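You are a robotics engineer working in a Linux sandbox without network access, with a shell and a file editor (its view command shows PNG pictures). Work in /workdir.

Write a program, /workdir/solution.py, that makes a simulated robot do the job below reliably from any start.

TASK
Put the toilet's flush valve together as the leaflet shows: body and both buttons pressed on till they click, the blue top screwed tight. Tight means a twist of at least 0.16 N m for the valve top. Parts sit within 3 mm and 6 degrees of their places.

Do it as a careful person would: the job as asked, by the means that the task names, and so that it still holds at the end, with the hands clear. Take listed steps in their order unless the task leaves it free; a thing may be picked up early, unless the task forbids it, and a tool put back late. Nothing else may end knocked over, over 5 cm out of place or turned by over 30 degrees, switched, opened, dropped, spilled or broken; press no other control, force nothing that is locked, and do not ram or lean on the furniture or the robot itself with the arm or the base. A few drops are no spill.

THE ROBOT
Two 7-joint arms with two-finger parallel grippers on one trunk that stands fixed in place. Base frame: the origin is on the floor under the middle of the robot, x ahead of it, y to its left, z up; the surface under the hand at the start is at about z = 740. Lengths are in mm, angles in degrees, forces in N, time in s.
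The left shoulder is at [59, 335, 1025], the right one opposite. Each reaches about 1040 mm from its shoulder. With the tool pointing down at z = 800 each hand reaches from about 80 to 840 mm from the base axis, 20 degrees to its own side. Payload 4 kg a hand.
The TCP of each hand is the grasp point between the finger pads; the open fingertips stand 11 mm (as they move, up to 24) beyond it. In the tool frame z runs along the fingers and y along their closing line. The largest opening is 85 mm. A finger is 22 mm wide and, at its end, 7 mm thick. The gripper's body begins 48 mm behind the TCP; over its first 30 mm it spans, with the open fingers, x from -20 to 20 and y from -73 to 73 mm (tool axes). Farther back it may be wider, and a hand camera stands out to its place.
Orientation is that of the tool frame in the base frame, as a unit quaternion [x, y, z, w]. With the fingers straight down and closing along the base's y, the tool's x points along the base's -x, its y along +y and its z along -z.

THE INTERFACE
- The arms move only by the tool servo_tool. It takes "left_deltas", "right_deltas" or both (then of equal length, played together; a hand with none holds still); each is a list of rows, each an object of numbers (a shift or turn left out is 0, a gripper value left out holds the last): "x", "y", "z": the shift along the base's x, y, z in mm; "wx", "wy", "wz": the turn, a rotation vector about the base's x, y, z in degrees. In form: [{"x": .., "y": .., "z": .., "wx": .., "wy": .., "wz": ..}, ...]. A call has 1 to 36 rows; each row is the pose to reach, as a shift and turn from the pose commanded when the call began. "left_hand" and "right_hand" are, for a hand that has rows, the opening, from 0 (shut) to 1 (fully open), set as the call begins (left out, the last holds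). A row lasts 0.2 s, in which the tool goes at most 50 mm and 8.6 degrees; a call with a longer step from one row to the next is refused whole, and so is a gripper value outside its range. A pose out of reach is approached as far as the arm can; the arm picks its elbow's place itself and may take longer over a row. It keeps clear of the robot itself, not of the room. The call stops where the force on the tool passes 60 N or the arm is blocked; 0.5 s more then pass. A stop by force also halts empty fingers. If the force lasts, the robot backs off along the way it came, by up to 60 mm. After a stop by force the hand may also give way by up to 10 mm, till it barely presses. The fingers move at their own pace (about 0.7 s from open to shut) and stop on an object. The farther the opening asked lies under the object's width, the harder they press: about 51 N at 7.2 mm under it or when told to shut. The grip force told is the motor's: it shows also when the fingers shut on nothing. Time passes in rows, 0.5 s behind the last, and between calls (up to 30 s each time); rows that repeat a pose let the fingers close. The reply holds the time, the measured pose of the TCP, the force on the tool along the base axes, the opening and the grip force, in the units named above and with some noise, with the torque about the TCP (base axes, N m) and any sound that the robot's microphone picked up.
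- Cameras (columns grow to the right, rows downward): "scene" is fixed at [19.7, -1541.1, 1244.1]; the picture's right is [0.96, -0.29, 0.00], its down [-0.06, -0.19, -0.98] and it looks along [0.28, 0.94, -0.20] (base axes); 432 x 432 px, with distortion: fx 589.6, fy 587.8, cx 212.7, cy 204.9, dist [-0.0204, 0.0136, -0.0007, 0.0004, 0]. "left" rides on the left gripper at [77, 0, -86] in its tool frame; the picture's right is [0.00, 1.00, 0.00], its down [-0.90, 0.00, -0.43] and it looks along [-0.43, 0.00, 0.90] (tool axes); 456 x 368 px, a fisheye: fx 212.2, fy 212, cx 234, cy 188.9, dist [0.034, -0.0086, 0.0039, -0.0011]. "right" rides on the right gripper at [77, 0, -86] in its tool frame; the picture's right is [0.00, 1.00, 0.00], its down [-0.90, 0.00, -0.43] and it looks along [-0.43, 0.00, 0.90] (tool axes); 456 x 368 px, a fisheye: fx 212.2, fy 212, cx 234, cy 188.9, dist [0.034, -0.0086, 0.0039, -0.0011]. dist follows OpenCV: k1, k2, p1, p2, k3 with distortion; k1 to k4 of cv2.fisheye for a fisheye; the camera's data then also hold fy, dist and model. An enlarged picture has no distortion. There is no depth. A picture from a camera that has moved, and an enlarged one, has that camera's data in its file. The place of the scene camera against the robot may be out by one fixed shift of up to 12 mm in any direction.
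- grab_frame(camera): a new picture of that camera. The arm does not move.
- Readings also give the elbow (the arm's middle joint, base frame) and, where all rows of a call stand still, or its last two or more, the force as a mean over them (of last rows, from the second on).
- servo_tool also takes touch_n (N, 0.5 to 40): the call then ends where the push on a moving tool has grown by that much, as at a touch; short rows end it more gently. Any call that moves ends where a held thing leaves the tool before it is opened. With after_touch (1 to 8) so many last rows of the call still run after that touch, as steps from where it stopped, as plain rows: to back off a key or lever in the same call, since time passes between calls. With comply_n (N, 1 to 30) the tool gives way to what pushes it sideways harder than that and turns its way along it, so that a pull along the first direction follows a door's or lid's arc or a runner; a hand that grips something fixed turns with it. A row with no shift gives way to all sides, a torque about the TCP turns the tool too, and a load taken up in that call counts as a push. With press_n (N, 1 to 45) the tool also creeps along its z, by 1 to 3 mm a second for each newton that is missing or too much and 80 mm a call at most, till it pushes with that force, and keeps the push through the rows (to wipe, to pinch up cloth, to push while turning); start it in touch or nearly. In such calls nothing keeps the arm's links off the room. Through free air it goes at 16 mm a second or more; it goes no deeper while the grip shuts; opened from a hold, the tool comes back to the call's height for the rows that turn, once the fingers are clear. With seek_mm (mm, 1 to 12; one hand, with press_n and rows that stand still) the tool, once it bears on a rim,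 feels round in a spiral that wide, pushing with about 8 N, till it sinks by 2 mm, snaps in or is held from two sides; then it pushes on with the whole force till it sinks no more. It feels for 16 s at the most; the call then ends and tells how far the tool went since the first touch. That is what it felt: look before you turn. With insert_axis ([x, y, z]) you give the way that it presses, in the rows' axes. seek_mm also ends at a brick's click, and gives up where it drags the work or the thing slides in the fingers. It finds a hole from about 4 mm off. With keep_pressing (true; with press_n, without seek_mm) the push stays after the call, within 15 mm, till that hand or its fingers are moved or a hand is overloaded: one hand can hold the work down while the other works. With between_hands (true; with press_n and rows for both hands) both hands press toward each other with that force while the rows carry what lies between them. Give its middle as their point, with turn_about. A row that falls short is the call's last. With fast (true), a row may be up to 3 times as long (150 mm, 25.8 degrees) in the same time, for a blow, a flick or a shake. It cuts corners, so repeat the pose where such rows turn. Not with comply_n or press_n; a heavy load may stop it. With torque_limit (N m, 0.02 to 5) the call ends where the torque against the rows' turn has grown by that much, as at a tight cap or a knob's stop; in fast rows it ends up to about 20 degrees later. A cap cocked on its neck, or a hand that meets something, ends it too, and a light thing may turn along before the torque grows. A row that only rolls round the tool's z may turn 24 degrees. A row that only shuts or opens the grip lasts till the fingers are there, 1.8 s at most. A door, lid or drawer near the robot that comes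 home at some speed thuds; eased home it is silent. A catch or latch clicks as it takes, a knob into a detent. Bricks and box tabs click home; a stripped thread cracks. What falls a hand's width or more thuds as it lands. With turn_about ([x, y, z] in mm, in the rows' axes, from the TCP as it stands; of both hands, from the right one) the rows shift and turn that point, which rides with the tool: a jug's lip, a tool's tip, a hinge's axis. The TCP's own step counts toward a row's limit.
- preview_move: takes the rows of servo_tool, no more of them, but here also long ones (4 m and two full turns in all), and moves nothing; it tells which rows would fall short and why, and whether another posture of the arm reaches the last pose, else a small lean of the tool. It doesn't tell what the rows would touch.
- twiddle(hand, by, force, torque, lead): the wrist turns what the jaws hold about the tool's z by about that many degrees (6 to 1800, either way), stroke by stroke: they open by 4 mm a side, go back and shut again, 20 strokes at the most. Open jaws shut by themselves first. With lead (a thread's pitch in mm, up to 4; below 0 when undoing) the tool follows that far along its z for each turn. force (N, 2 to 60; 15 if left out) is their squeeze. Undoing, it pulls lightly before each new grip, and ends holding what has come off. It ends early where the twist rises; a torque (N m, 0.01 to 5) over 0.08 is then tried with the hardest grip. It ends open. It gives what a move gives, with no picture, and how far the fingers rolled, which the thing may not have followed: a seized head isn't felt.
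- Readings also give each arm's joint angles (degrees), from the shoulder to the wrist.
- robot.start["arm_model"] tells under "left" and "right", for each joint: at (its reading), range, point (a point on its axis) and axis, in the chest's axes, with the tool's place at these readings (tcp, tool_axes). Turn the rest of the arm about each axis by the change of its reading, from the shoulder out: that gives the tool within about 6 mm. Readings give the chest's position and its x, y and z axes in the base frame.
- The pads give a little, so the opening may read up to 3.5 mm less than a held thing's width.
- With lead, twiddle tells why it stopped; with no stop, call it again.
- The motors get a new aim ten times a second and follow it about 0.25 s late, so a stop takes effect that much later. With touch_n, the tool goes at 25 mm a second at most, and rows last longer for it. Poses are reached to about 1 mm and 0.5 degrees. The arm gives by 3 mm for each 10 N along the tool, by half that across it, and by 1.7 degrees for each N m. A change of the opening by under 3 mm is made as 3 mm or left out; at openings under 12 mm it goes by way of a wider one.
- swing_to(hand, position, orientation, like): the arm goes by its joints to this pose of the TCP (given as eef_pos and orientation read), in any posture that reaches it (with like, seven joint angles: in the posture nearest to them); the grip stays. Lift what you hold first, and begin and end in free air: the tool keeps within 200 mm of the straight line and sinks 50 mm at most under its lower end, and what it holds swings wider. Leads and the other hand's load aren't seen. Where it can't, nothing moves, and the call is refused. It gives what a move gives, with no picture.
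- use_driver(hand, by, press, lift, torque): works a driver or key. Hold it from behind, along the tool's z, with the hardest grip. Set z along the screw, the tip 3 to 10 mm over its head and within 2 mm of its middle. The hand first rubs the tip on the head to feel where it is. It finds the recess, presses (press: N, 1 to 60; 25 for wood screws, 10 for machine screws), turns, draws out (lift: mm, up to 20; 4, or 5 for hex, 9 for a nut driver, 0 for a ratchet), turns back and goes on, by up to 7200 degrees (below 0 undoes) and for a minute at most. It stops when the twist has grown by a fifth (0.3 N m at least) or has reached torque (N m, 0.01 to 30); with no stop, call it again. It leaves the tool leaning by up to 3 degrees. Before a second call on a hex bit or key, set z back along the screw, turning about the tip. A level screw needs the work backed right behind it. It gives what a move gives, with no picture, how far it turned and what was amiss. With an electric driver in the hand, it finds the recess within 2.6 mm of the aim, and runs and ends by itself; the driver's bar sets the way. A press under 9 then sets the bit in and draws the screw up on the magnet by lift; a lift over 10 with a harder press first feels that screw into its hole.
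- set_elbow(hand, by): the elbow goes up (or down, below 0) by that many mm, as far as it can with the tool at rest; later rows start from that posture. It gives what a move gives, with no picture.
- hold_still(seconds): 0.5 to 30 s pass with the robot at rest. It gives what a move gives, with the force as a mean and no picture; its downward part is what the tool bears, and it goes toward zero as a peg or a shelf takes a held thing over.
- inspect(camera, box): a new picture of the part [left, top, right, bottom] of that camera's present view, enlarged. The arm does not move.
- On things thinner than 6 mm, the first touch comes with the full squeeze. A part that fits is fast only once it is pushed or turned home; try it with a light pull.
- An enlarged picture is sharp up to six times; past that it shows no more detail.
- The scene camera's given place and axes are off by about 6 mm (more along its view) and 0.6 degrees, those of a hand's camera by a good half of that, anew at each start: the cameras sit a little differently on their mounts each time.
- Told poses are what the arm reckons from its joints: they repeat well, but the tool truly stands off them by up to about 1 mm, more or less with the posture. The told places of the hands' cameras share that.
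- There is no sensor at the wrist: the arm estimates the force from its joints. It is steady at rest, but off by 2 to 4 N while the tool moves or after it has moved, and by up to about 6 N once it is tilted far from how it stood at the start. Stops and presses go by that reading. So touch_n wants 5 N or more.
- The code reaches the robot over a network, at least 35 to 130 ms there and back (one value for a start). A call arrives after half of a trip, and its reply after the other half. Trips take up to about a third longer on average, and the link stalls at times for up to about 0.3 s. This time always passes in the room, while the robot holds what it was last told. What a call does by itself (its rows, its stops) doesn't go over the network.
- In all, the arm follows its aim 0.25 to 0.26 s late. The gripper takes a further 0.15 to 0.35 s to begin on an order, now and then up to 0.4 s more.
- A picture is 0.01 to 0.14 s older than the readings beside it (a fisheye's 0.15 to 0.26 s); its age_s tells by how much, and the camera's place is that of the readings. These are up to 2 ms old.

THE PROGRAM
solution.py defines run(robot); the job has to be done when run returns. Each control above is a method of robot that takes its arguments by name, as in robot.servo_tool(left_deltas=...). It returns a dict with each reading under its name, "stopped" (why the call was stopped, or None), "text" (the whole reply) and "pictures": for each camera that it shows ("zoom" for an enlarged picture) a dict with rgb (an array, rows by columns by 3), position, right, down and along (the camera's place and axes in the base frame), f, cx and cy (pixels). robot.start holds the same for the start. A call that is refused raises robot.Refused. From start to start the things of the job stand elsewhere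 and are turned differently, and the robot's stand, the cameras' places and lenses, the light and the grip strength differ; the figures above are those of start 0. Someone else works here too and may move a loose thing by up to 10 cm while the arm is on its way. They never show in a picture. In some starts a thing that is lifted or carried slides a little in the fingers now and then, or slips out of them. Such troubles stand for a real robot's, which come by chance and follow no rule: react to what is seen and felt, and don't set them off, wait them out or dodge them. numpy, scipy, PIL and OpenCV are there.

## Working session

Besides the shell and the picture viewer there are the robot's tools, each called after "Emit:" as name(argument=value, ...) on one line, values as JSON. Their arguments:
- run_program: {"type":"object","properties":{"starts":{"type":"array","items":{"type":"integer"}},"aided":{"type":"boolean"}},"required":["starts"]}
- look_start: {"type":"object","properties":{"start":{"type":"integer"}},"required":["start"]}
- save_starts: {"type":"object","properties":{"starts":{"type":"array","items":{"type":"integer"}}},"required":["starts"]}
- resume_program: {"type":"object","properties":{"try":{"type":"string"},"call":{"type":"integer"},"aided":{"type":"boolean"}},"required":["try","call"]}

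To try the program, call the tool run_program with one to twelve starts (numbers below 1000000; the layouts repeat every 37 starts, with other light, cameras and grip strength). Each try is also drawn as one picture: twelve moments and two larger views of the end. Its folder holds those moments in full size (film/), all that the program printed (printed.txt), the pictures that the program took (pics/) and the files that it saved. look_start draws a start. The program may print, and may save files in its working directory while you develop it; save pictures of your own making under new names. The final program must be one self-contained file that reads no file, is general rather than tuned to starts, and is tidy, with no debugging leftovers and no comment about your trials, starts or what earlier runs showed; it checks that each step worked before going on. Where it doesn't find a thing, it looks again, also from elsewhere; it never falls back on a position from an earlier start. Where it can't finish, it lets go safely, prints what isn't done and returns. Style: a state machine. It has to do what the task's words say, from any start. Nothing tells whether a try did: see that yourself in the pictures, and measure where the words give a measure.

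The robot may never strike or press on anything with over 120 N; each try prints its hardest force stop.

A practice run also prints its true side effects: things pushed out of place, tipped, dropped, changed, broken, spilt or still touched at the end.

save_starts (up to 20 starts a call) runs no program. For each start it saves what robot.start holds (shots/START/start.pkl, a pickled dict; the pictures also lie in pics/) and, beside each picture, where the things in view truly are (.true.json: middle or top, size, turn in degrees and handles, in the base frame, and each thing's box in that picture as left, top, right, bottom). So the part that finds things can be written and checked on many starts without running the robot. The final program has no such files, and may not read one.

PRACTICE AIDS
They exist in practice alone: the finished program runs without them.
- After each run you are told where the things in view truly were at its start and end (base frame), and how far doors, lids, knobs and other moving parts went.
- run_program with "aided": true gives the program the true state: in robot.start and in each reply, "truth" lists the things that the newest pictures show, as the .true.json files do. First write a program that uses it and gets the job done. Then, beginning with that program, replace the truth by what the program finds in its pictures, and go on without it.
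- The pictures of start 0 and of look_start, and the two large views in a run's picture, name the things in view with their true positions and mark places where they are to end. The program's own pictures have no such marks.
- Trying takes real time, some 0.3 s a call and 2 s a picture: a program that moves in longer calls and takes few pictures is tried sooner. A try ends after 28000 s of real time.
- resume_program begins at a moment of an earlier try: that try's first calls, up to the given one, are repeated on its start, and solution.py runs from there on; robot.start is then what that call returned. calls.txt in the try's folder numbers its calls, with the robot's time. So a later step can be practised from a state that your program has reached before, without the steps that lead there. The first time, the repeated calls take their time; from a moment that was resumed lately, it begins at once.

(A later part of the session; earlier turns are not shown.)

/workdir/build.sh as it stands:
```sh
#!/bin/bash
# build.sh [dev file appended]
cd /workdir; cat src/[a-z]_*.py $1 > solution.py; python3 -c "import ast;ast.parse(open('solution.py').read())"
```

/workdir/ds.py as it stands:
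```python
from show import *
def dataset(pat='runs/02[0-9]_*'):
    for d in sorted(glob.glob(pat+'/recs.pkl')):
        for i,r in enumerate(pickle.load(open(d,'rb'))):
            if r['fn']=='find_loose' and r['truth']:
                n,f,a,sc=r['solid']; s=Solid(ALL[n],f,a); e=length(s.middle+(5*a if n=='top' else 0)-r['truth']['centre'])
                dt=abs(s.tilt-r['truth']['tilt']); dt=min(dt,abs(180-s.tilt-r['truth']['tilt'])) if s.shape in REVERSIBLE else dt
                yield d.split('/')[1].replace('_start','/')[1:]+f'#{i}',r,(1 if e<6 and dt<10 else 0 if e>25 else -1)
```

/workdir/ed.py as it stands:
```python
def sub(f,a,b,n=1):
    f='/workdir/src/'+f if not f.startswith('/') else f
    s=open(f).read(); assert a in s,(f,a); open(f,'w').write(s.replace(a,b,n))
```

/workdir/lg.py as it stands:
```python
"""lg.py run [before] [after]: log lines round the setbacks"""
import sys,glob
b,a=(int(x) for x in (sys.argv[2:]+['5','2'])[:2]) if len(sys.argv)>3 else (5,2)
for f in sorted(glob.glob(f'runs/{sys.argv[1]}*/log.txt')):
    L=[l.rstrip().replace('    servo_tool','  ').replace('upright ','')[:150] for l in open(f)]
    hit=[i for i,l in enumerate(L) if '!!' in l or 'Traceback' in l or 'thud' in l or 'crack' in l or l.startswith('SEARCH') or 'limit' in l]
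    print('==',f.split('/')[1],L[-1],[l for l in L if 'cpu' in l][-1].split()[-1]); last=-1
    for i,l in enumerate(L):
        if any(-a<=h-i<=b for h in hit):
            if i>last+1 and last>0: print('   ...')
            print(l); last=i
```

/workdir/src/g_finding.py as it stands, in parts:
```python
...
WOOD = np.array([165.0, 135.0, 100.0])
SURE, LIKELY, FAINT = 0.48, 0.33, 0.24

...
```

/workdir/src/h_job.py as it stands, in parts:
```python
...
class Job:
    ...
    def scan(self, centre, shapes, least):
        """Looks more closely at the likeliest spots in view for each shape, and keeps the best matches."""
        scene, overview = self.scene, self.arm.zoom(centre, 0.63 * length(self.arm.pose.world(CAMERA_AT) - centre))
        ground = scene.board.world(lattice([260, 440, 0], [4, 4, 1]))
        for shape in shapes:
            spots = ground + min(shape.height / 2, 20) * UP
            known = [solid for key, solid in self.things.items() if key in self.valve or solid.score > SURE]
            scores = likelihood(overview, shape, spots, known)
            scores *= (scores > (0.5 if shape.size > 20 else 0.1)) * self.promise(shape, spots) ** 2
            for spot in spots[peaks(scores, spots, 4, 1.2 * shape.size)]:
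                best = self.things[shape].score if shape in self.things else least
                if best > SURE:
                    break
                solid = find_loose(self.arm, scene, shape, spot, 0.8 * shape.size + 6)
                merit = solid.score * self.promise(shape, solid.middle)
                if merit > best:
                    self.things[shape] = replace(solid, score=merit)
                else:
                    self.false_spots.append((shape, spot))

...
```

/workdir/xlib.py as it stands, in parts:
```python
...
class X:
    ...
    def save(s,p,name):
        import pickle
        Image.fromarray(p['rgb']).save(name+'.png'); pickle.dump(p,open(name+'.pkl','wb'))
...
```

```bash
cd /workdir && python3 - <<'E'
from ed import sub
sub('g_finding.py','SURE, LIKELY, FAINT = 0.48, 0.33, 0.24','CERTAIN, SURE, LIKELY, FAINT = 0.56, 0.48, 0.33, 0.24')
sub('h_job.py','''                if best > SURE:
                    break''','''                if best > CERTAIN:
                    break''')
E
./build.sh && awk 'length>120{print FNR": "length}' solution.py; cp solution.py bak/solution_032.py; rm -rf bak/src_032; cp -r src bak/src_032; tail -4 solution.py
```

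```text
def run(robot):
    Job(robot).run()
```

Emit:
run_program(starts=[1028,2005,3001,4012,5013,6002,7009,32,33,34,35,36], aided=false)

```text
start 1028: the program ran to its end; ended at 503 s after 298 calls; force stops 0; side effects: none; picture: runs/032_start1028/film.png
truly, at the start (base frame, mm): valve outlet middle [435.0, -27.0, 784.0], turned 61.0 degrees; outlet washer middle [349.0, 83.0, 759.0], turned -89.0 degrees; lift tube middle [514.0, -166.0, 790.0], turned -56.0 degrees; ring float middle [378.0, 178.0, 765.0], turned -89.0 degrees; valve body middle [368.0, -308.0, 777.0], turned -8.0 degrees; valve top middle [498.0, -281.0, 762.0], turned 7.0 degrees; large flush button middle [283.0, -248.0, 756.0], turned 114.0 degrees; small flush button middle [407.0, -241.0, 756.0], turned -67.0 degrees; flush valve leaflet middle [699.0, -182.0, 873.0], turned -87.0 degrees; flush valve board middle [420.0, -37.0, 752.0], turned -89.0 degrees
truly, at the end (base frame, mm): valve outlet middle [430.0, -26.0, 784.0], turned 55.0 degrees; outlet washer middle [430.0, -26.0, 781.0], turned -97.0 degrees; lift tube middle [430.0, -26.0, 826.0], turned -70.0 degrees; ring float middle [431.0, -27.0, 805.0], turned -95.0 degrees; valve body middle [430.0, -26.0, 818.0], turned 95.0 degrees; valve top middle [430.0, -26.0, 875.0], turned 7.0 degrees; large flush button middle [418.0, -28.0, 888.0], turned -164.0 degrees; small flush button middle [446.0, -24.0, 888.0], turned -115.0 degrees; flush valve leaflet middle [699.0, -182.0, 873.0], turned -87.0 degrees
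The valve is assembled.

start 2005: the program ran to its end; ended at 554 s after 301 calls; force stops 0; side effects: none; picture: runs/032_start2005/film.png
truly, at the start (base frame, mm): valve outlet middle [592.0, 73.0, 784.0], turned -147.0 degrees; outlet washer middle [485.0, 165.0, 759.0], turned -90.0 degrees; lift tube middle [422.0, -14.0, 790.0], turned -88.0 degrees; ring float middle [515.0, 260.0, 765.0], turned -90.0 degrees; valve body middle [658.0, -127.0, 777.0], turned -152.0 degrees; valve top middle [536.0, -210.0, 762.0], turned -158.0 degrees; large flush button middle [553.0, 182.0, 757.0], turned 71.0 degrees; small flush button middle [395.0, -188.0, 749.0], turned -90.0 degrees; flush valve board middle [555.0, 45.0, 752.0], turned -90.0 degrees
truly, at the end (base frame, mm): valve outlet middle [587.0, 76.0, 784.0], turned -146.0 degrees; outlet washer middle [587.0, 75.0, 781.0], turned -85.0 degrees; lift tube middle [588.0, 76.0, 826.0], turned -88.0 degrees; ring float middle [587.0, 76.0, 805.0], turned -83.0 degrees; valve body middle [587.0, 76.0, 818.0], turned -51.0 degrees; valve top middle [587.0, 76.0, 875.0], turned -159.0 degrees; large flush button middle [599.0, 80.0, 888.0], turned 86.0 degrees; small flush button middle [572.0, 70.0, 888.0], turned 103.0 degrees
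truly, parts that move: brown carton back bottom flap turns from 90 (shut) to 0 (open) degrees: 0 at the start, 0 to 0 on the way, 0 at the end; brown carton back wall turns from 90 (shut) to 0 (open) degrees: 178 at the start, 178 to 178 on the way, 178 at the end
body, inserting: it did not come to rest at its place
The valve is assembled.

start 3001: the program ran to its end; ended at 1038 s after 899 calls; force stops 0; side effects: none; picture: runs/032_start3001/film.png
truly, at the start (base frame, mm): valve outlet middle [440.0, 135.0, 784.0], turned 147.0 degrees; outlet washer middle [389.0, 237.0, 759.0], turned -91.0 degrees; lift tube middle [558.0, 227.0, 790.0], turned 139.0 degrees; ring float middle [421.0, 332.0, 765.0], turned -91.0 degrees; valve body middle [580.0, 59.0, 777.0], turned 40.0 degrees; valve top middle [539.0, -116.0, 762.0], turned 149.0 degrees; large flush button middle [298.0, -117.0, 754.0], turned -19.0 degrees; small flush button middle [298.0, 132.0, 749.0], turned -87.0 degrees; flush valve board middle [456.0, 116.0, 752.0], turned -91.0 degrees; flush valve leaflet middle [785.0, -37.0, 873.0], turned -82.0 degrees
truly, at the end (base frame, mm): valve outlet middle [443.0, 132.0, 784.0], turned 137.0 degrees; outlet washer middle [444.0, 132.0, 781.0], turned -101.0 degrees; lift tube middle [443.0, 133.0, 826.0], turned 125.0 degrees; ring float middle [444.0, 132.0, 805.0], turned -95.0 degrees; valve body middle [443.0, 132.0, 818.0], turned 50.0 degrees; valve top middle [443.0, 132.0, 875.0], turned 141.0 degrees; large flush button middle [298.0, -117.0, 753.0], turned -19.0 degrees; small flush button middle [298.0, 132.0, 749.0], turned -87.0 degrees
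truly, parts that move: brown carton back wall turns from 90 (shut) to 0 (open) degrees: 178 at the start, 178 to 178 on the way, 178 at the end; brown carton right top flap turns from 90 (shut) to 0 (open) degrees: -0 at the start, -0 to -0 on the way, -0 at the end; brown carton back top flap turns from 90 (shut) to 0 (open) degrees: 0 at the start, 0 to 0 on the way, 0 at the end
body, checking: the valve is not in sight
small button, picking up: it is not where it was
small button, searching: it is nowhere to be seen
small button, picking up: it is not where it was
small button, searching: it is nowhere to be seen
small button, searching: it is nowhere to be seen
Not done: small button, large button.

start 4012: the program ran to its end; ended at 539 s after 308 calls; force stops 0; side effects: none; picture: runs/032_start4012/film.png
truly, at the start (base frame, mm): valve outlet middle [642.0, 45.0, 784.0], turned 37.0 degrees; outlet washer middle [536.0, 53.0, 759.0], turned -43.0 degrees; lift tube middle [621.0, -63.0, 790.0], turned -122.0 degrees; ring float middle [487.0, 140.0, 765.0], turned -43.0 degrees; valve body middle [725.0, 144.0, 777.0], turned 94.0 degrees; valve top middle [891.0, -190.0, 759.0], turned 76.0 degrees; large flush button middle [644.0, -126.0, 756.0], turned -75.0 degrees; small flush button middle [805.0, 44.0, 756.0], turned 51.0 degrees; flush valve board middle [671.0, 22.0, 752.0], turned -43.0 degrees
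truly, at the end (base frame, mm): valve outlet middle [641.0, 42.0, 784.0], turned 31.0 degrees; outlet washer middle [641.0, 43.0, 781.0], turned -47.0 degrees; lift tube middle [641.0, 43.0, 826.0], turned -121.0 degrees; ring float middle [641.0, 42.0, 805.0], turned -40.0 degrees; valve body middle [641.0, 42.0, 818.0], turned -111.0 degrees; valve top middle [641.0, 42.0, 875.0], turned 79.0 degrees; large flush button middle [639.0, 31.0, 888.0], turned -108.0 degrees; small flush button middle [644.0, 58.0, 888.0], turned 15.0 degrees
body, checking: it does not seem to be on its seat
The valve is assembled.

start 5013: the program ran to its end; ended at 526 s after 310 calls; force stops 0; side effects: none; picture: runs/032_start5013/film.png
truly, at the start (base frame, mm): valve outlet middle [674.0, 7.0, 784.0], turned 99.0 degrees; outlet washer middle [692.0, 179.0, 759.0], turned -135.0 degrees; lift tube middle [806.0, -7.0, 790.0], turned 71.0 degrees; ring float middle [781.0, 225.0, 765.0], turned -135.0 degrees; valve body middle [508.0, 60.0, 777.0], turned -109.0 degrees; valve top middle [528.0, -133.0, 762.0], turned -71.0 degrees; large flush button middle [596.0, -191.0, 756.0], turned -80.0 degrees; small flush button middle [607.0, 105.0, 756.0], turned -173.0 degrees; flush valve leaflet middle [788.0, -314.0, 873.0], turned -146.0 degrees; flush valve board middle [657.0, 44.0, 752.0], turned -135.0 degrees
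truly, at the end (base frame, mm): valve outlet middle [642.0, -10.0, 784.0], turned 97.0 degrees; outlet washer middle [641.0, -11.0, 781.0], turned -128.0 degrees; lift tube middle [642.0, -10.0, 826.0], turned 75.0 degrees; ring float middle [642.0, -10.0, 805.0], turned -146.0 degrees; valve body middle [642.0, -10.0, 818.0], turned 99.0 degrees; valve top middle [642.0, -10.0, 875.0], turned -81.0 degrees; large flush button middle [640.0, 2.0, 888.0], turned -75.0 degrees; small flush button middle [644.0, -26.0, 888.0], turned -128.0 degrees; flush valve leaflet middle [788.0, -314.0, 873.0], turned -146.0 degrees
float, checking: it does not seem to be on its seat
The valve is assembled.

start 6002: the program ran to its end; ended at 518 s after 289 calls; force stops 0; side effects: none; picture: runs/032_start6002/film.png
truly, at the start (base frame, mm): valve outlet middle [510.0, -32.0, 784.0], turned -90.0 degrees; outlet washer middle [437.0, 53.0, 759.0], turned -91.0 degrees; lift tube middle [592.0, -79.0, 790.0], turned 151.0 degrees; ring float middle [468.0, 148.0, 765.0], turned -91.0 degrees; valve body middle [606.0, -166.0, 777.0], turned -49.0 degrees; valve top middle [563.0, -285.0, 762.0], turned 37.0 degrees; large flush button middle [453.0, -133.0, 756.0], turned 77.0 degrees; small flush button middle [370.0, -237.0, 756.0], turned -18.0 degrees; flush valve board middle [506.0, -67.0, 752.0], turned -91.0 degrees; flush valve leaflet middle [837.0, -171.0, 873.0], turned -94.0 degrees
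truly, at the end (base frame, mm): valve outlet middle [517.0, -31.0, 784.0], turned -92.0 degrees; outlet washer middle [518.0, -32.0, 781.0], turned -91.0 degrees; lift tube middle [518.0, -31.0, 826.0], turned 152.0 degrees; ring float middle [518.0, -32.0, 805.0], turned -91.0 degrees; valve body middle [517.0, -31.0, 818.0], turned -88.0 degrees; valve top middle [517.0, -31.0, 875.0], turned 28.0 degrees; large flush button middle [507.0, -37.0, 888.0], turned 82.0 degrees; small flush button middle [532.0, -24.0, 888.0], turned 16.0 degrees
truly, parts that move: brown carton right top flap turns from 90 (shut) to 0 (open) degrees: -0 at the start, -0 to -0 on the way, -0 at the end; brown carton back top flap turns from 90 (shut) to 0 (open) degrees: 0 at the start, 0 to 0 on the way, 0 at the end; brown carton front top flap turns from 90 (shut) to 0 (open) degrees: 0 at the start, 0 to 0 on the way, 0 at the end
float, picking up: it is not where it was
The valve is assembled.

start 7009: the program ran to its end; ended at 571 s after 342 calls; force stops 0; side effects: none; picture: runs/032_start7009/film.png
truly, at the start (base frame, mm): valve outlet middle [642.0, 45.0, 784.0], turned 37.0 degrees; outlet washer middle [536.0, 53.0, 759.0], turned -43.0 degrees; lift tube middle [621.0, -63.0, 790.0], turned -122.0 degrees; ring float middle [487.0, 140.0, 765.0], turned -43.0 degrees; valve body middle [725.0, 144.0, 777.0], turned 94.0 degrees; valve top middle [891.0, -190.0, 759.0], turned 76.0 degrees; large flush button middle [644.0, -126.0, 756.0], turned -75.0 degrees; small flush button middle [805.0, 44.0, 756.0], turned 51.0 degrees; flush valve board middle [671.0, 22.0, 752.0], turned -43.0 degrees
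truly, at the end (base frame, mm): valve outlet middle [641.0, 44.0, 784.0], turned 31.0 degrees; outlet washer middle [640.0, 44.0, 781.0], turned -52.0 degrees; lift tube middle [641.0, 44.0, 826.0], turned -124.0 degrees; ring float middle [641.0, 44.0, 805.0], turned -52.0 degrees; valve body middle [641.0, 44.0, 818.0], turned -116.0 degrees; valve top middle [641.0, 44.0, 875.0], turned 64.0 degrees; large flush button middle [635.0, 33.0, 888.0], turned -115.0 degrees; small flush button middle [648.0, 59.0, 888.0], turned -1.0 degrees
body, picking up: it is not where it was
body, checking: it does not seem to be on its seat
The valve is assembled.

start 32: the program ran to its end; ended at 519 s after 296 calls; force stops 0; side effects: none; picture: runs/032_start32/film.png
truly, at the start (base frame, mm): valve outlet middle [405.0, -12.0, 784.0], turned 11.0 degrees; outlet washer middle [315.0, 79.0, 759.0], turned -90.0 degrees; lift tube middle [574.0, -76.0, 754.0], turned 58.0 degrees; ring float middle [346.0, 174.0, 765.0], turned -90.0 degrees; valve body middle [496.0, -237.0, 777.0], turned -34.0 degrees; valve top middle [306.0, -126.0, 762.0], turned -110.0 degrees; large flush button middle [348.0, -206.0, 756.0], turned 95.0 degrees; small flush button middle [432.0, 69.0, 757.0], turned -97.0 degrees; flush valve board middle [384.0, -42.0, 752.0], turned -90.0 degrees; flush valve leaflet middle [713.0, -156.0, 873.0], turned -94.0 degrees
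truly, at the end (base frame, mm): valve outlet middle [404.0, -4.0, 784.0], turned 6.0 degrees; outlet washer middle [403.0, -4.0, 781.0], turned -97.0 degrees; lift tube middle [404.0, -5.0, 826.0], turned -96.0 degrees; ring float middle [404.0, -5.0, 805.0], turned -86.0 degrees; valve body middle [404.0, -4.0, 818.0], turned -85.0 degrees; valve top middle [404.0, -4.0, 875.0], turned -111.0 degrees; large flush button middle [408.0, 7.0, 888.0], turned 92.0 degrees; small flush button middle [398.0, -19.0, 888.0], turned -61.0 degrees
The valve is assembled.

start 33: the program ran to its end; ended at 509 s after 284 calls; force stops 0; side effects: none; picture: runs/032_start33/film.png
truly, at the start (base frame, mm): valve outlet middle [417.0, -39.0, 784.0], turned -90.0 degrees; outlet washer middle [322.0, 80.0, 759.0], turned -90.0 degrees; lift tube middle [583.0, -55.0, 773.0], turned 75.0 degrees; ring float middle [351.0, 176.0, 765.0], turned -90.0 degrees; valve body middle [436.0, -342.0, 774.0], turned -98.0 degrees; valve top middle [307.0, -4.0, 762.0], turned 156.0 degrees; large flush button middle [406.0, 37.0, 757.0], turned 90.0 degrees; small flush button middle [263.0, -353.0, 749.0], turned 81.0 degrees; flush valve leaflet middle [718.0, -185.0, 873.0], turned -82.0 degrees; flush valve board middle [392.0, -39.0, 752.0], turned -90.0 degrees
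truly, at the end (base frame, mm): valve outlet middle [421.0, -38.0, 784.0], turned -93.0 degrees; outlet washer middle [421.0, -37.0, 781.0], turned -84.0 degrees; lift tube middle [421.0, -38.0, 826.0], turned 152.0 degrees; ring float middle [421.0, -38.0, 805.0], turned -96.0 degrees; valve body middle [421.0, -38.0, 818.0], turned 72.0 degrees; valve top middle [421.0, -38.0, 875.0], turned 157.0 degrees; large flush button middle [432.0, -43.0, 888.0], turned 45.0 degrees; small flush button middle [406.0, -31.0, 888.0], turned 115.0 degrees; flush valve leaflet middle [719.0, -185.0, 873.0], turned -82.0 degrees
The valve is assembled.

start 34: the program ran to its end; ended at 490 s after 274 calls; force stops 0; side effects: none; picture: runs/032_start34/film.png
truly, at the start (base frame, mm): valve outlet middle [535.0, 13.0, 784.0], turned 126.0 degrees; outlet washer middle [435.0, 65.0, 759.0], turned -90.0 degrees; lift tube middle [536.0, -160.0, 790.0], turned 62.0 degrees; ring float middle [465.0, 160.0, 765.0], turned -90.0 degrees; valve body middle [622.0, -117.0, 777.0], turned -15.0 degrees; valve top middle [618.0, -213.0, 762.0], turned -48.0 degrees; large flush button middle [341.0, 10.0, 749.0], turned -164.0 degrees; small flush button middle [365.0, -103.0, 756.0], turned 165.0 degrees; flush valve board middle [505.0, -55.0, 752.0], turned -90.0 degrees
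truly, at the end (base frame, mm): valve outlet middle [538.0, 15.0, 784.0], turned 124.0 degrees; outlet washer middle [539.0, 15.0, 781.0], turned -98.0 degrees; lift tube middle [539.0, 15.0, 826.0], turned 59.0 degrees; ring float middle [539.0, 14.0, 805.0], turned -92.0 degrees; valve body middle [538.0, 15.0, 818.0], turned -76.0 degrees; valve top middle [538.0, 15.0, 875.0], turned -48.0 degrees; large flush button middle [530.0, 24.0, 888.0], turned 161.0 degrees; small flush button middle [549.0, 3.0, 888.0], turned 170.0 degrees
The valve is assembled.

start 35: the program ran to its end; ended at 622 s after 410 calls; force stops 0; side effects: none; picture: runs/032_start35/film.png
truly, at the start (base frame, mm): valve outlet middle [580.0, -5.0, 784.0], turned -90.0 degrees; outlet washer middle [485.0, 115.0, 759.0], turned -90.0 degrees; lift tube middle [555.0, 142.0, 790.0], turned -7.0 degrees; ring float middle [515.0, 210.0, 765.0], turned -90.0 degrees; valve body middle [413.0, -180.0, 777.0], turned 168.0 degrees; valve top middle [573.0, -189.0, 762.0], turned -19.0 degrees; large flush button middle [637.0, -328.0, 749.0], turned -91.0 degrees; small flush button middle [432.0, -11.0, 756.0], turned -4.0 degrees; flush valve board middle [555.0, -5.0, 752.0], turned -90.0 degrees; filter housing middle [608.0, 68.0, 629.0], turned 0.0 degrees
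truly, at the end (base frame, mm): valve outlet middle [591.0, -3.0, 784.0], turned -92.0 degrees; outlet washer middle [592.0, -3.0, 781.0], turned -104.0 degrees; lift tube middle [592.0, -2.0, 826.0], turned -7.0 degrees; ring float middle [592.0, -3.0, 805.0], turned -78.0 degrees; valve body middle [591.0, -3.0, 818.0], turned -96.0 degrees; valve top middle [591.0, -3.0, 875.0], turned -11.0 degrees; large flush button middle [580.0, 0.0, 888.0], turned -153.0 degrees; small flush button middle [607.0, -6.0, 888.0], turned 0.0 degrees
truly, parts that move: brown carton right bottom flap turns from 90 (shut) to 0 (open) degrees: -0 at the start, -0 to -0 on the way, -0 at the end; brown carton back bottom flap turns from 90 (shut) to 0 (open) degrees: 0 at the start, 0 to 0 on the way, 0 at the end; brown carton back top flap turns from 90 (shut) to 0 (open) degrees: 0 at the start, 0 to 0 on the way, 0 at the end
body, picking up: it is not where it was
body, picking up: it is not where it was
The valve is assembled.

start 36: the program ran to its end; ended at 475 s after 270 calls; force stops 0; side effects: none; picture: runs/032_start36/film.png
truly, at the start (base frame, mm): valve outlet middle [464.0, -82.0, 784.0], turned -105.0 degrees; outlet washer middle [378.0, 65.0, 759.0], turned -90.0 degrees; lift tube middle [588.0, -55.0, 790.0], turned -74.0 degrees; ring float middle [407.0, 160.0, 765.0], turned -90.0 degrees; valve body middle [366.0, -223.0, 777.0], turned 111.0 degrees; valve top middle [439.0, -327.0, 762.0], turned -138.0 degrees; large flush button middle [305.0, -136.0, 756.0], turned -165.0 degrees; small flush button middle [577.0, -179.0, 756.0], turned -30.0 degrees; flush valve board middle [449.0, -55.0, 752.0], turned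 -90.0 degrees
truly, at the end (base frame, mm): valve outlet middle [467.0, -82.0, 784.0], turned -104.0 degrees; outlet washer middle [466.0, -81.0, 781.0], turned -88.0 degrees; lift tube middle [466.0, -82.0, 826.0], turned -76.0 degrees; ring float middle [467.0, -81.0, 805.0], turned -101.0 degrees; valve body middle [467.0, -82.0, 818.0], turned -94.0 degrees; valve top middle [467.0, -82.0, 875.0], turned -132.0 degrees; large flush button middle [475.0, -73.0, 888.0], turned 175.0 degrees; small flush button middle [456.0, -94.0, 888.0], turned -54.0 degrees
truly, parts that move: brown carton right top flap turns from 90 (shut) to 0 (open) degrees: -0 at the start, -0 to -0 on the way, -0 at the end; brown carton back top flap turns from 90 (shut) to 0 (open) degrees: 0 at the start, 0 to 0 on the way, 0 at the end; brown carton front top flap turns from 90 (shut) to 0 (open) degrees: 0 at the start, 0 to 0 on the way, 0 at the end
The valve is assembled.
```

```bash
cd /workdir; python3 - <<'E'
from PIL import Image,ImageDraw
import glob,numpy as np
S=[3001,2005,4012,5013,7009,35,1028,6002]
M=Image.new('RGB',(4*400,2*323))
for i,s in enumerate(S):
    fs=sorted(glob.glob(f'runs/032_start{s}/pics/*_right.png'))
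    im=Image.open(fs[-1]).convert('RGB').resize((400,323)); ImageDraw.Draw(im).text((4,4),str(s),fill='yellow'); M.paste(im,(i%4*400,i//4*323))
M.save('m.png')
E
```

```text
(no output)
```

View /workdir/m.png

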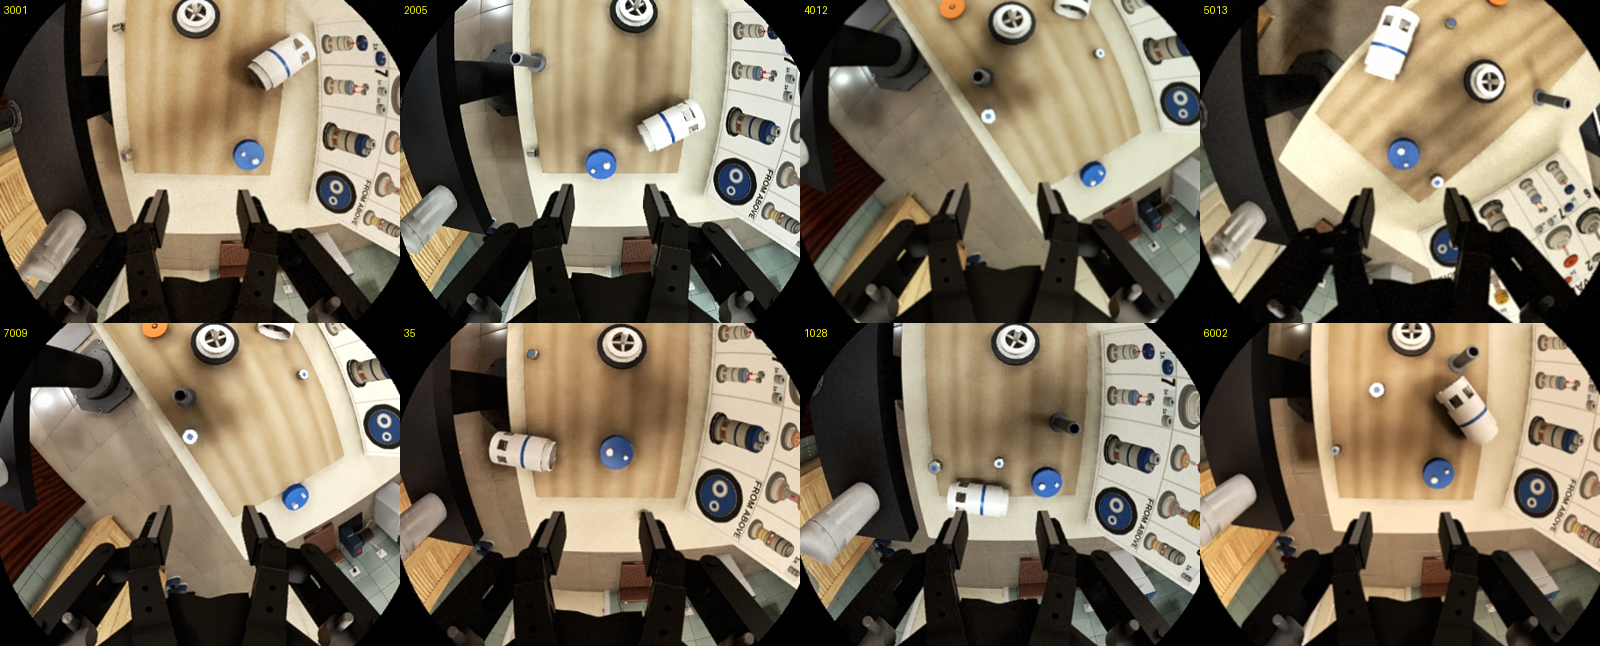

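```bash
cd /workdir && ./build.sh dev_log.py && cat bench.py bsum.py grid.py | cut -c1-220
```

```text
"""bench.py k : refits all logged loose pictures"""
from ds import *
import os,vis
out=[]; SC={}
for n,(tag,r,lab) in enumerate(dataset()):
    run='0'+tag.split('#')[0].replace('/','_start')
    if n%2!=int(sys.argv[1]) or not os.path.exists(f'runs/{run}/snap0.pkl'): continue
    if len(sys.argv)>2 and r['solid'][0].split()[0] not in sys.argv[2:]: continue
    if run not in SC: SC[run]=job_at(run,0).scene
    sc=SC[run]; p,s,o=unpack(r); sh=s.shape; sc.things={x.shape:x for x in o}
    if lab==0 and n%6>1 and s.score<.33: continue
    v=p.ray(p.extent/2.); spot=p.eye+v*(748+min(sh.height/2,20)-p.eye[2])/v[2]; close=length(spot-p.eye)<230 and lab!=0
    if close: spot=p.eye+v*length(s.middle-p.eye)
    class A: zoom=lambda *a:p
    reach=12 if close else .8*sh.size+6; t0=time.time()
    f=find_loose(A(),sc,sh,spot,reach,[s] if close else []); t=r['truth']
    e=length(f.middle+(5*f.axis if sh is TOP else 0)-t['centre']); dt=abs(f.tilt-t['tilt'])
    there=length((spot-t['centre'])*LEVEL)<reach+(25 if sh in(TUBE,BODY) else 8)
    out.append((tag,sh.name,there,e<6 and dt<10,round(float(f.score),2),round(e),round(f.tilt),round(float(sc.off_board(f.middle))),time.time()-t0,lab))
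pickle.dump(out,open(f'/tmp/b{sys.argv[1]}.pkl','wb'))
import pickle,numpy as np
R=sum((pickle.load(open(f'/tmp/b{k}.pkl','rb')) for k in (0,1)),[])
for n in sorted({r[1] for r in R}):
    X=[r for r in R if r[1]==n]; T=sorted((r for r in X if r[3]),key=lambda r:r[4]); F=sorted((r for r in X if r[5]>25),key=lambda r:-r[4])
    print(n,len(T),'med',np.median([r[4] for r in T]),'low',[(r[0],r[4]) for r in T[:3]],'\n   junk',len(F),[(r[0],r[4],r[7]) for r in F[:4]],'\n   missed',[(r[0],*r[4:7]) for r in X if r[2] and not r[3]][:8])
print('s',np.mean([r[8] for r in R]).round(2))
"""grid.py size cols run ids... : small overlays"""
from show import *
n,c=int(sys.argv[1]),int(sys.argv[2]); ims=[]
for a in sys.argv[3:]:
    if '_' in a: R=recs(a); tag=a.split('start')[-1]; continue
    p,s,o=unpack(R[int(a)]); ims.append(cv2.resize(overlay(p,[s],o,k=1,text=f'{tag}#{a} {s.shape.name} {s.score:.2f}',edges=False),(n,n),interpolation=cv2.INTER_AREA))
sheet(ims,c)
```

Emit:
run_program(starts=[3001,2005,4012,5013,35], aided=true)

```text
start 3001: the program ran to its end; ended at 1252 s after 1079 calls; force stops 0; side effects: none; picture: runs/033_start3001/film.png
truly, at the start (base frame, mm): valve outlet middle [440.0, 135.0, 784.0], turned 147.0 degrees; outlet washer middle [389.0, 237.0, 759.0], turned -91.0 degrees; lift tube middle [558.0, 227.0, 790.0], turned 139.0 degrees; ring float middle [421.0, 332.0, 765.0], turned -91.0 degrees; valve body middle [580.0, 59.0, 777.0], turned 40.0 degrees; valve top middle [539.0, -116.0, 762.0], turned 149.0 degrees; large flush button middle [298.0, -117.0, 754.0], turned -19.0 degrees; small flush button middle [298.0, 132.0, 749.0], turned -87.0 degrees; flush valve board middle [456.0, 116.0, 752.0], turned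 -91.0 degrees; flush valve leaflet middle [785.0, -37.0, 873.0], turned -82.0 degrees
truly, at the end (base frame, mm): valve outlet middle [439.0, 135.0, 784.0], turned 146.0 degrees; outlet washer middle [440.0, 135.0, 781.0], turned -86.0 degrees; lift tube middle [440.0, 135.0, 826.0], turned 124.0 degrees; ring float middle [440.0, 134.0, 805.0], turned -80.0 degrees; valve body middle [439.0, 135.0, 818.0], turned 56.0 degrees; valve top middle [439.0, 135.0, 875.0], turned 156.0 degrees; large flush button middle [298.0, -117.0, 753.0], turned -19.0 degrees; small flush button middle [298.0, 132.0, 749.0], turned -87.0 degrees
truly, parts that move: brown carton back wall turns from 90 (shut) to 0 (open) degrees: 178 at the start, 178 to 178 on the way, 178 at the end; brown carton right top flap turns from 90 (shut) to 0 (open) degrees: -0 at the start, -0 to -0 on the way, -0 at the end; brown carton back top flap turns from 90 (shut) to 0 (open) degrees: 0 at the start, 0 to 0 on the way, 0 at the end; fold-out airer turns from 0 (shut) to 90 (open) degrees: 0 at the start, 0 to 0 on the way, 0 at the end; curtain ring drawer slides from 0 (shut) to 370 (open) mm: 0 at the start, 0 to 0 on the way, 0 at the end
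small button, picking up: it is not where it was
small button, picking up: it is not where it was
small button, picking up: it is not where it was
small button, searching: it is nowhere to be seen
small button, searching: it is nowhere to be seen
small button, searching: it is nowhere to be seen
Not done: small button, large button.

start 2005: the program ran to its end; ended at 533 s after 289 calls; force stops 0; side effects: none; picture: runs/033_start2005/film.png
truly, at the start (base frame, mm): valve outlet middle [592.0, 73.0, 784.0], turned -147.0 degrees; outlet washer middle [485.0, 165.0, 759.0], turned -90.0 degrees; lift tube middle [422.0, -14.0, 790.0], turned -88.0 degrees; ring float middle [515.0, 260.0, 765.0], turned -90.0 degrees; valve body middle [658.0, -127.0, 777.0], turned -152.0 degrees; valve top middle [536.0, -210.0, 762.0], turned -158.0 degrees; large flush button middle [553.0, 182.0, 757.0], turned 71.0 degrees; small flush button middle [395.0, -188.0, 749.0], turned -90.0 degrees; flush valve board middle [555.0, 45.0, 752.0], turned -90.0 degrees
truly, at the end (base frame, mm): valve outlet middle [597.0, 69.0, 784.0], turned -154.0 degrees; outlet washer middle [597.0, 69.0, 781.0], turned -90.0 degrees; lift tube middle [597.0, 69.0, 826.0], turned -93.0 degrees; ring float middle [597.0, 69.0, 805.0], turned -90.0 degrees; valve body middle [597.0, 69.0, 818.0], turned -100.0 degrees; valve top middle [597.0, 69.0, 875.0], turned -156.0 degrees; large flush button middle [608.0, 74.0, 888.0], turned 103.0 degrees; small flush button middle [583.0, 63.0, 888.0], turned 99.0 degrees
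truly, parts that move: brown carton back bottom flap turns from 90 (shut) to 0 (open) degrees: 0 at the start, 0 to 0 on the way, 0 at the end; brown carton back wall turns from 90 (shut) to 0 (open) degrees: 178 at the start, 178 to 178 on the way, 178 at the end
The valve is assembled.

start 4012: the program ran to its end; ended at 551 s after 307 calls; force stops 0; side effects: none; picture: runs/033_start4012/film.png
truly, at the start (base frame, mm): valve outlet middle [642.0, 45.0, 784.0], turned 37.0 degrees; outlet washer middle [536.0, 53.0, 759.0], turned -43.0 degrees; lift tube middle [621.0, -63.0, 790.0], turned -122.0 degrees; ring float middle [487.0, 140.0, 765.0], turned -43.0 degrees; valve body middle [725.0, 144.0, 777.0], turned 94.0 degrees; valve top middle [891.0, -190.0, 759.0], turned 76.0 degrees; large flush button middle [644.0, -126.0, 756.0], turned -75.0 degrees; small flush button middle [805.0, 44.0, 756.0], turned 51.0 degrees; flush valve board middle [671.0, 22.0, 752.0], turned -43.0 degrees
truly, at the end (base frame, mm): valve outlet middle [645.0, 41.0, 784.0], turned 35.0 degrees; outlet washer middle [645.0, 42.0, 781.0], turned -43.0 degrees; lift tube middle [645.0, 42.0, 826.0], turned -121.0 degrees; ring float middle [645.0, 41.0, 805.0], turned -51.0 degrees; valve body middle [645.0, 41.0, 818.0], turned -118.0 degrees; valve top middle [645.0, 41.0, 875.0], turned 97.0 degrees; large flush button middle [646.0, 29.0, 888.0], turned -83.0 degrees; small flush button middle [643.0, 57.0, 888.0], turned 31.0 degrees
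body, checking: it does not seem to be on its seat
The valve is assembled.

start 5013: the program ran to its end; ended at 548 s after 332 calls; force stops 0; side effects: none; picture: runs/033_start5013/film.png
truly, at the start (base frame, mm): valve outlet middle [674.0, 7.0, 784.0], turned 99.0 degrees; outlet washer middle [692.0, 179.0, 759.0], turned -135.0 degrees; lift tube middle [806.0, -7.0, 790.0], turned 71.0 degrees; ring float middle [781.0, 225.0, 765.0], turned -135.0 degrees; valve body middle [508.0, 60.0, 777.0], turned -109.0 degrees; valve top middle [528.0, -133.0, 762.0], turned -71.0 degrees; large flush button middle [596.0, -191.0, 756.0], turned -80.0 degrees; small flush button middle [607.0, 105.0, 756.0], turned -173.0 degrees; flush valve leaflet middle [788.0, -314.0, 873.0], turned -146.0 degrees; flush valve board middle [657.0, 44.0, 752.0], turned -135.0 degrees
truly, at the end (base frame, mm): valve outlet middle [637.0, -18.0, 784.0], turned 91.0 degrees; outlet washer middle [637.0, -18.0, 781.0], turned -144.0 degrees; lift tube middle [637.0, -18.0, 826.0], turned 68.0 degrees; ring float middle [638.0, -18.0, 805.0], turned -126.0 degrees; valve body middle [637.0, -18.0, 818.0], turned 114.0 degrees; valve top middle [637.0, -18.0, 875.0], turned -77.0 degrees; large flush button middle [635.0, -6.0, 888.0], turned -57.0 degrees; small flush button middle [641.0, -33.0, 888.0], turned -174.0 degrees; flush valve leaflet middle [788.0, -314.0, 873.0], turned -146.0 degrees
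float, picking up: it is not where it was
body, inserting: the left arm was stopped on its way
The valve is assembled.

start 35: the program ran to its end; ended at 573 s after 379 calls; force stops 0; side effects: none; picture: runs/033_start35/film.png
truly, at the start (base frame, mm): valve outlet middle [580.0, -5.0, 784.0], turned -90.0 degrees; outlet washer middle [485.0, 115.0, 759.0], turned -90.0 degrees; lift tube middle [555.0, 142.0, 790.0], turned -7.0 degrees; ring float middle [515.0, 210.0, 765.0], turned -90.0 degrees; valve body middle [413.0, -180.0, 777.0], turned 168.0 degrees; valve top middle [573.0, -189.0, 762.0], turned -19.0 degrees; large flush button middle [637.0, -328.0, 749.0], turned -91.0 degrees; small flush button middle [432.0, -11.0, 756.0], turned -4.0 degrees; flush valve board middle [555.0, -5.0, 752.0], turned -90.0 degrees; filter housing middle [608.0, 68.0, 629.0], turned 0.0 degrees
truly, at the end (base frame, mm): valve outlet middle [586.0, -3.0, 784.0], turned -92.0 degrees; outlet washer middle [587.0, -2.0, 781.0], turned -93.0 degrees; lift tube middle [587.0, -3.0, 826.0], turned -6.0 degrees; ring float middle [586.0, -4.0, 805.0], turned -89.0 degrees; valve body middle [586.0, -3.0, 818.0], turned -93.0 degrees; valve top middle [586.0, -3.0, 875.0], turned -23.0 degrees; large flush button middle [575.0, 2.0, 888.0], turned -175.0 degrees; small flush button middle [601.0, -9.0, 888.0], turned -6.0 degrees
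truly, parts that move: brown carton right bottom flap turns from 90 (shut) to 0 (open) degrees: -0 at the start, -0 to -0 on the way, -0 at the end; brown carton back bottom flap turns from 90 (shut) to 0 (open) degrees: 0 at the start, 0 to 0 on the way, 0 at the end; brown carton back top flap turns from 90 (shut) to 0 (open) degrees: 0 at the start, 0 to 0 on the way, 0 at the end
body, picking up: it is not where it was
The valve is assembled.
```

```bash
cd /workdir && ./build.sh; for s in 2005 4012 5013 35; do python3 lg.py 033_start$s 4 5 | grep -v "^RECOVER\|^CHOOSE" | head -32 | cut -c1-120; done; grep -h mounts runs/033_*/log.txt | sed 's/np.float64//g' | cut -c1-150
```

```text
== 033_start2005 end t 533.3 cpu=72
== 033_start4012 end t 550.7 cpu=69
   l touch was asked; the commanded [644.6,40.0,853.3] F [-1.0,1.0,1.0] op 57.7 39.1
CHECK body t=214 cpu=49
  #43 valve 0.54 [645.0,41.0,808.0] err [-0.6,-0.2,-0.2]
  #44 body 0.25 [644.0,40.0,820.0] err [-1.9,-1.0,1.2] tilt 0.6/0
  !! it does not seem to be on its seat snap 1
CHECK body t=217 cpu=50
  #45 valve 0.44 [644.0,40.0,808.0] err [-0.8,-1.3,-0.2]
  #46 body 0.40 [644.0,39.0,821.0] err [-2.0,-1.6,2.5] tilt 0.4/0
PRESS body t=219 cpu=50
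== 033_start5013 end t 547.7 cpu=70
  #31 tube 0.78 [638.0,-16.0,825.0] err [1.3,-0.6,-0.7] tilt 0.1/0
PICK float t=144 cpu=38 left lean 20 h 26 d 12
  #32 loose float 0.02 [798.0,220.0,770.0] err [-49.7,17.5,5.0] tilt 90.0/0
  !! it is not where it was snap 1
SEARCH float t=152 cpu=39
  #33 loose float 0.79 [850.0,203.0,764.0] err [1.6,0.8,-0.7] tilt 0.3/0
PICK float t=154 cpu=40 left lean 20 h 26 d 12
  #34 loose float 0.89 [849.0,203.0,765.0] err [1.3,0.8,0.1] tilt 0.0/0
   l  [845.7,203.4,783.5] F [1.0,1.0,-2.0] op 43.1 18.9
   ...
  #39 loose body 0.58 [499.0,62.0,776.0] err [-0.5,-0.6,-1.3] tilt 90.1/90
   l  [487.8,33.6,780.1] F [-1.0,-2.0,-2.0] op 57.2 39.6
INSERT body t=204 cpu=44
   l the held thing left the tool;  [563.9,39.2,854.7] F [-1.0,-0.0,-3.0] op 48.8 0.0
  !! the left arm was stopped on its way snap 2
CHECK body t=208 cpu=44
  #40 valve 0.60 [638.0,-14.0,808.0] err [1.0,1.6,-0.0]
  #41 body 0.21 [642.0,-15.0,811.0] err [104.9,-74.0,33.6] tilt 0.6/90
  #42 loose body 0.32 [644.0,-22.0,820.0] err [106.9,-80.8,43.3] tilt 0.2/90
SEARCH body t=210 cpu=47
  #43 loose body 0.76 [538.0,59.0,776.0] err [1.0,-0.1,-1.0] tilt 89.4/90
PICK body t=214 cpu=50 right lean -60 h 82 d 14
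  #44 loose body 0.75 [537.0,58.0,776.0] err [0.3,-1.2,-1.2] tilt 89.5/90
   r  [531.1,27.9,781.0] F [1.0,-1.0,1.0] op 56.3 40.1
== 033_start35 end t 572.9 cpu=107
  #40 float 0.82 [582.0,-1.0,804.0] err [0.7,0.8,-1.1] tilt 0.3/0
PICK body t=175 cpu=49 left lean 0 h 82 d 14
  #41 loose body 0.22 [485.0,-106.0,801.0] err [0.2,-0.5,-0.5] tilt 0.5/0
  !! it is not where it was snap 1
SEARCH body t=182 cpu=51
  #42 loose body 0.20 [770.0,-250.0,798.0] err [285.1,-144.5,-3.8] tilt 63.6/0
  #43 loose body 0.26 [761.0,-244.0,797.0] err [276.4,-139.4,-4.8] tilt 52.5/0
  #44 loose body 0.13 [633.0,-367.0,773.0] err [147.9,-262.5,-28.8] tilt 85.1/0
  #45 loose body 0.12 [710.0,-261.0,802.0] err [225.2,-155.5,0.2] tilt 40.7/0
  #46 loose body 0.21 [754.0,-239.0,799.0] err [268.9,-133.5,-3.2] tilt 15.1/0
   ...
   l  heard: snap [599.4,-9.2,919.7] F [-4.0,2.0,27.0] op 0.0 36.3
CHECK small button t=477 cpu=86
  #80 valve 0.75 [585.0,-3.0,814.0] err [0.2,0.3,0.5]
SEARCH large button t=477 cpu=86
  #81 loose large button 0.22 [365.0,13.0,753.0] err [-272.2,340.7,3.9] tilt 90.1/0
  #82 loose large button 0.26 [488.0,116.0,762.0] err [-149.3,443.8,12.8] tilt 98.1/0
  #83 loose large button 0.19 [485.0,116.0,761.0] err [-152.1,443.7,11.9] tilt 90.0/0
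  #84 loose large button 0.24 [369.0,58.0,753.0] err [-267.8,385.6,4.0] tilt 90.7/0
  #85 loose large button 0.17 [484.0,112.0,762.0] err [-153.1,439.9,12.9] tilt 89.3/0
  mounts [((0.92), '[-2.9,1.5,6.2]', '[1.08,0.98,0.94]'), ((0.95), '[-1.4,-3.3,-2.4]', '[1.09,0.98,0.94]')] board [553.2,41.0,748.0] leaf [775.0,-88.0
  mounts [((0.93), '[2.8,4.3,1.8]', '[1.01,0.98,1.01]'), ((0.88), '[3.5,1.3,-3.2]', '[1.01,0.98,1.01]')] board [455.3,116.2,748.0] leaf [681.0,-46.0,7
  mounts [((0.95), '[2.3,-1.3,-2.3]', '[1.06,0.97,0.97]'), ((0.86), '[-2.4,1.4,5.3]', '[0.97,0.98,1.05]')] board [555.0,-4.7,748.0] leaf [737.0,-111.0
  mounts [((0.94), '[-3.4,-2.7,3.2]', '[1.05,0.99,0.96]'), ((0.89), '[-0.1,0.4,-6.7]', '[1.06,0.97,0.96]')] board [670.5,18.2,748.0] leaf [876.0,100.0
  mounts [((0.83), '[-3.3,-3.7,2.8]', '[1.06,0.97,0.97]'), ((0.9), '[0.0,-1.8,-0.9]', '[0.99,0.99,1.02]')] board [656.9,44.3,748.0] leaf [729.0,-230.0
```

```bash
cd /workdir && cmp solution.py bak/solution_032.py && echo plain; python3 - <<'E'
import re,numpy as np
for l in open('runs/033_start3001/log.txt'):
    m=re.match(r'\s+#(\d+) loose small button (\d\.\d\d) (\[.*?\]) err \[(.*?)\] tilt (\S+)',l)
    if m:
        e=np.linalg.norm(np.array(m[4].split(','),float))
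        if e<30 or float(m[2])>.4: print(m[1],m[2],m[3],round(e),m[5],end=' | ')
    elif l.startswith(('SEARCH','PICK small')): print('\n'+l.strip()[:50],end=': ')
print()
E
grep -n "loose body" runs/033_start35/log.txt | awk '{print $2,$5,$6,$8,$10}' | tr '\n' '|' | cut -c1-1400
```

```text
plain
16 0.30 [299.0,136.0,749.0] 4 86.5/90 | 25 0.31 [301.0,126.0,757.0] 11 87.4/90 | 
SEARCH small button t=358 cpu=52: 66 0.43 [304.0,131.0,758.0] 11 88.1/90 | 69 0.39 [299.0,133.0,748.0] 2 91.0/90 | 73 0.36 [299.0,134.0,748.0] 3 89.4/90 | 81 0.40 [298.0,136.0,749.0] 4 86.7/90 | 86 0.50 [251.0,-101.0,750.0] 238 88.7/90 | 87 0.48 [251.0,-102.0,750.0] 238 89.0/90 | 91 0.48 [298.0,135.0,748.0] 3 89.7/90 | 93 0.44 [297.0,133.0,756.0] 7 92.5/90 | 99 0.48 [301.0,126.0,758.0] 11 89.7/90 | 102 0.41 [299.0,132.0,749.0] 1 88.3/90 | 103 0.17 [298.0,128.0,749.0] 4 88.7/90 | 104 0.31 [300.0,135.0,749.0] 4 86.8/90 | 105 0.22 [309.0,125.0,761.0] 17 31.5/90 | 
PICK small button t=525 cpu=128 right lean 75 h 11: 
SEARCH small button t=540 cpu=130: 154 0.48 [301.0,126.0,757.0] 11 90.0/90 | 171 0.25 [297.0,133.0,748.0] 2 91.4/90 | 
PICK small button t=651 cpu=184 left lean 75 h 17 : 
SEARCH small button t=669 cpu=186: 214 0.45 [297.0,135.0,748.0] 3 90.2/90 | 
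PICK small button t=807 cpu=252 left lean 60 h 11 : 
SEARCH small button t=828 cpu=253: 268 0.23 [307.0,141.0,758.0] 15 89.5/90 | 294 0.23 [305.0,107.0,757.0] 27 90.8/90 | 298 0.46 [251.0,-101.0,750.0] 238 89.4/90 | 313 0.44 [728.0,395.0,749.0] 504 92.8/90 | 314 0.42 [728.0,395.0,749.0] 504 92.7/90 | 
SEARCH small button t=974 cpu=320: 351 0.41 [304.0,131.0,758.0] 11 88.3/90 | 355 0.15 [296.0,132.0,752.0] 3 48.1/90 | 399 0.42 [729.0,395.0,749.0] 505 92.7/90 | 
SEARCH small button t=1116 cpu=391: 442 0.23 [311.0,127.0,759.0] 18 38.4/90 | 
#5 0.15 [809.0,146.0,802.0] [396.5,326.2,24.6] 57.8/90|#6 0.07 [349.0,-10.0,809.0] [-63.8,170.4,32.3] 30.7/90|#7 0.19 [815.0,143.0,769.0] [401.6,323.4,-7.5] 90.0/90|#17 0.35 [758.0,-242.0,810.0] [344.6,-61.9,32.9] 30.5/90|#18 0.77 [415.0,-180.0,776.0] [1.9,0.2,-1.0] 89.2/90|#23 0.68 [414.0,-180.0,777.0] [1.4,-0.3,-0.3] 89.8/90|#25 0.53 [486.0,-106.0,802.0] [1.0,-1.1,0.4] 0.5/0|#41 0.22 [485.0,-106.0,801.0] [0.2,-0.5,-0.5] 0.5/0|#42 0.20 [770.0,-250.0,798.0] [285.1,-144.5,-3.8] 63.6/0|#43 0.26 [761.0,-244.0,797.0] [276.4,-139.4,-4.8] 52.5/0|#44 0.13 [633.0,-367.0,773.0] [147.9,-262.5,-28.8] 85.1/0|#45 0.12 [710.0,-261.0,802.0] [225.2,-155.5,0.2] 40.7/0|#46 0.21 [754.0,-239.0,799.0] [268.9,-133.5,-3.2] 15.1/0|#47 0.21 [780.0,-264.0,803.0] [295.0,-159.2,1.4] 54.1/0|#48 0.14 [303.0,-376.0,793.0] [-182.0,-270.8,-8.5] 0.5/0|#49 0.25 [809.0,-286.0,771.0] [323.5,-181.2,-30.7] 94.6/0|#50 0.18 [795.0,-154.0,808.0] [310.0,-49.1,6.2] 39.3/0|#51 0.22 [748.0,-212.0,778.0] [263.1,-107.0,-23.7] 78.4/0|#52 0.73 [487.0,-105.0,801.0] [2.3,0.1,-0.5] 0.6/0|#53 0.59 [486.0,-105.0,803.0] [1.1,0.2,0.7] 0.5/0|
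```

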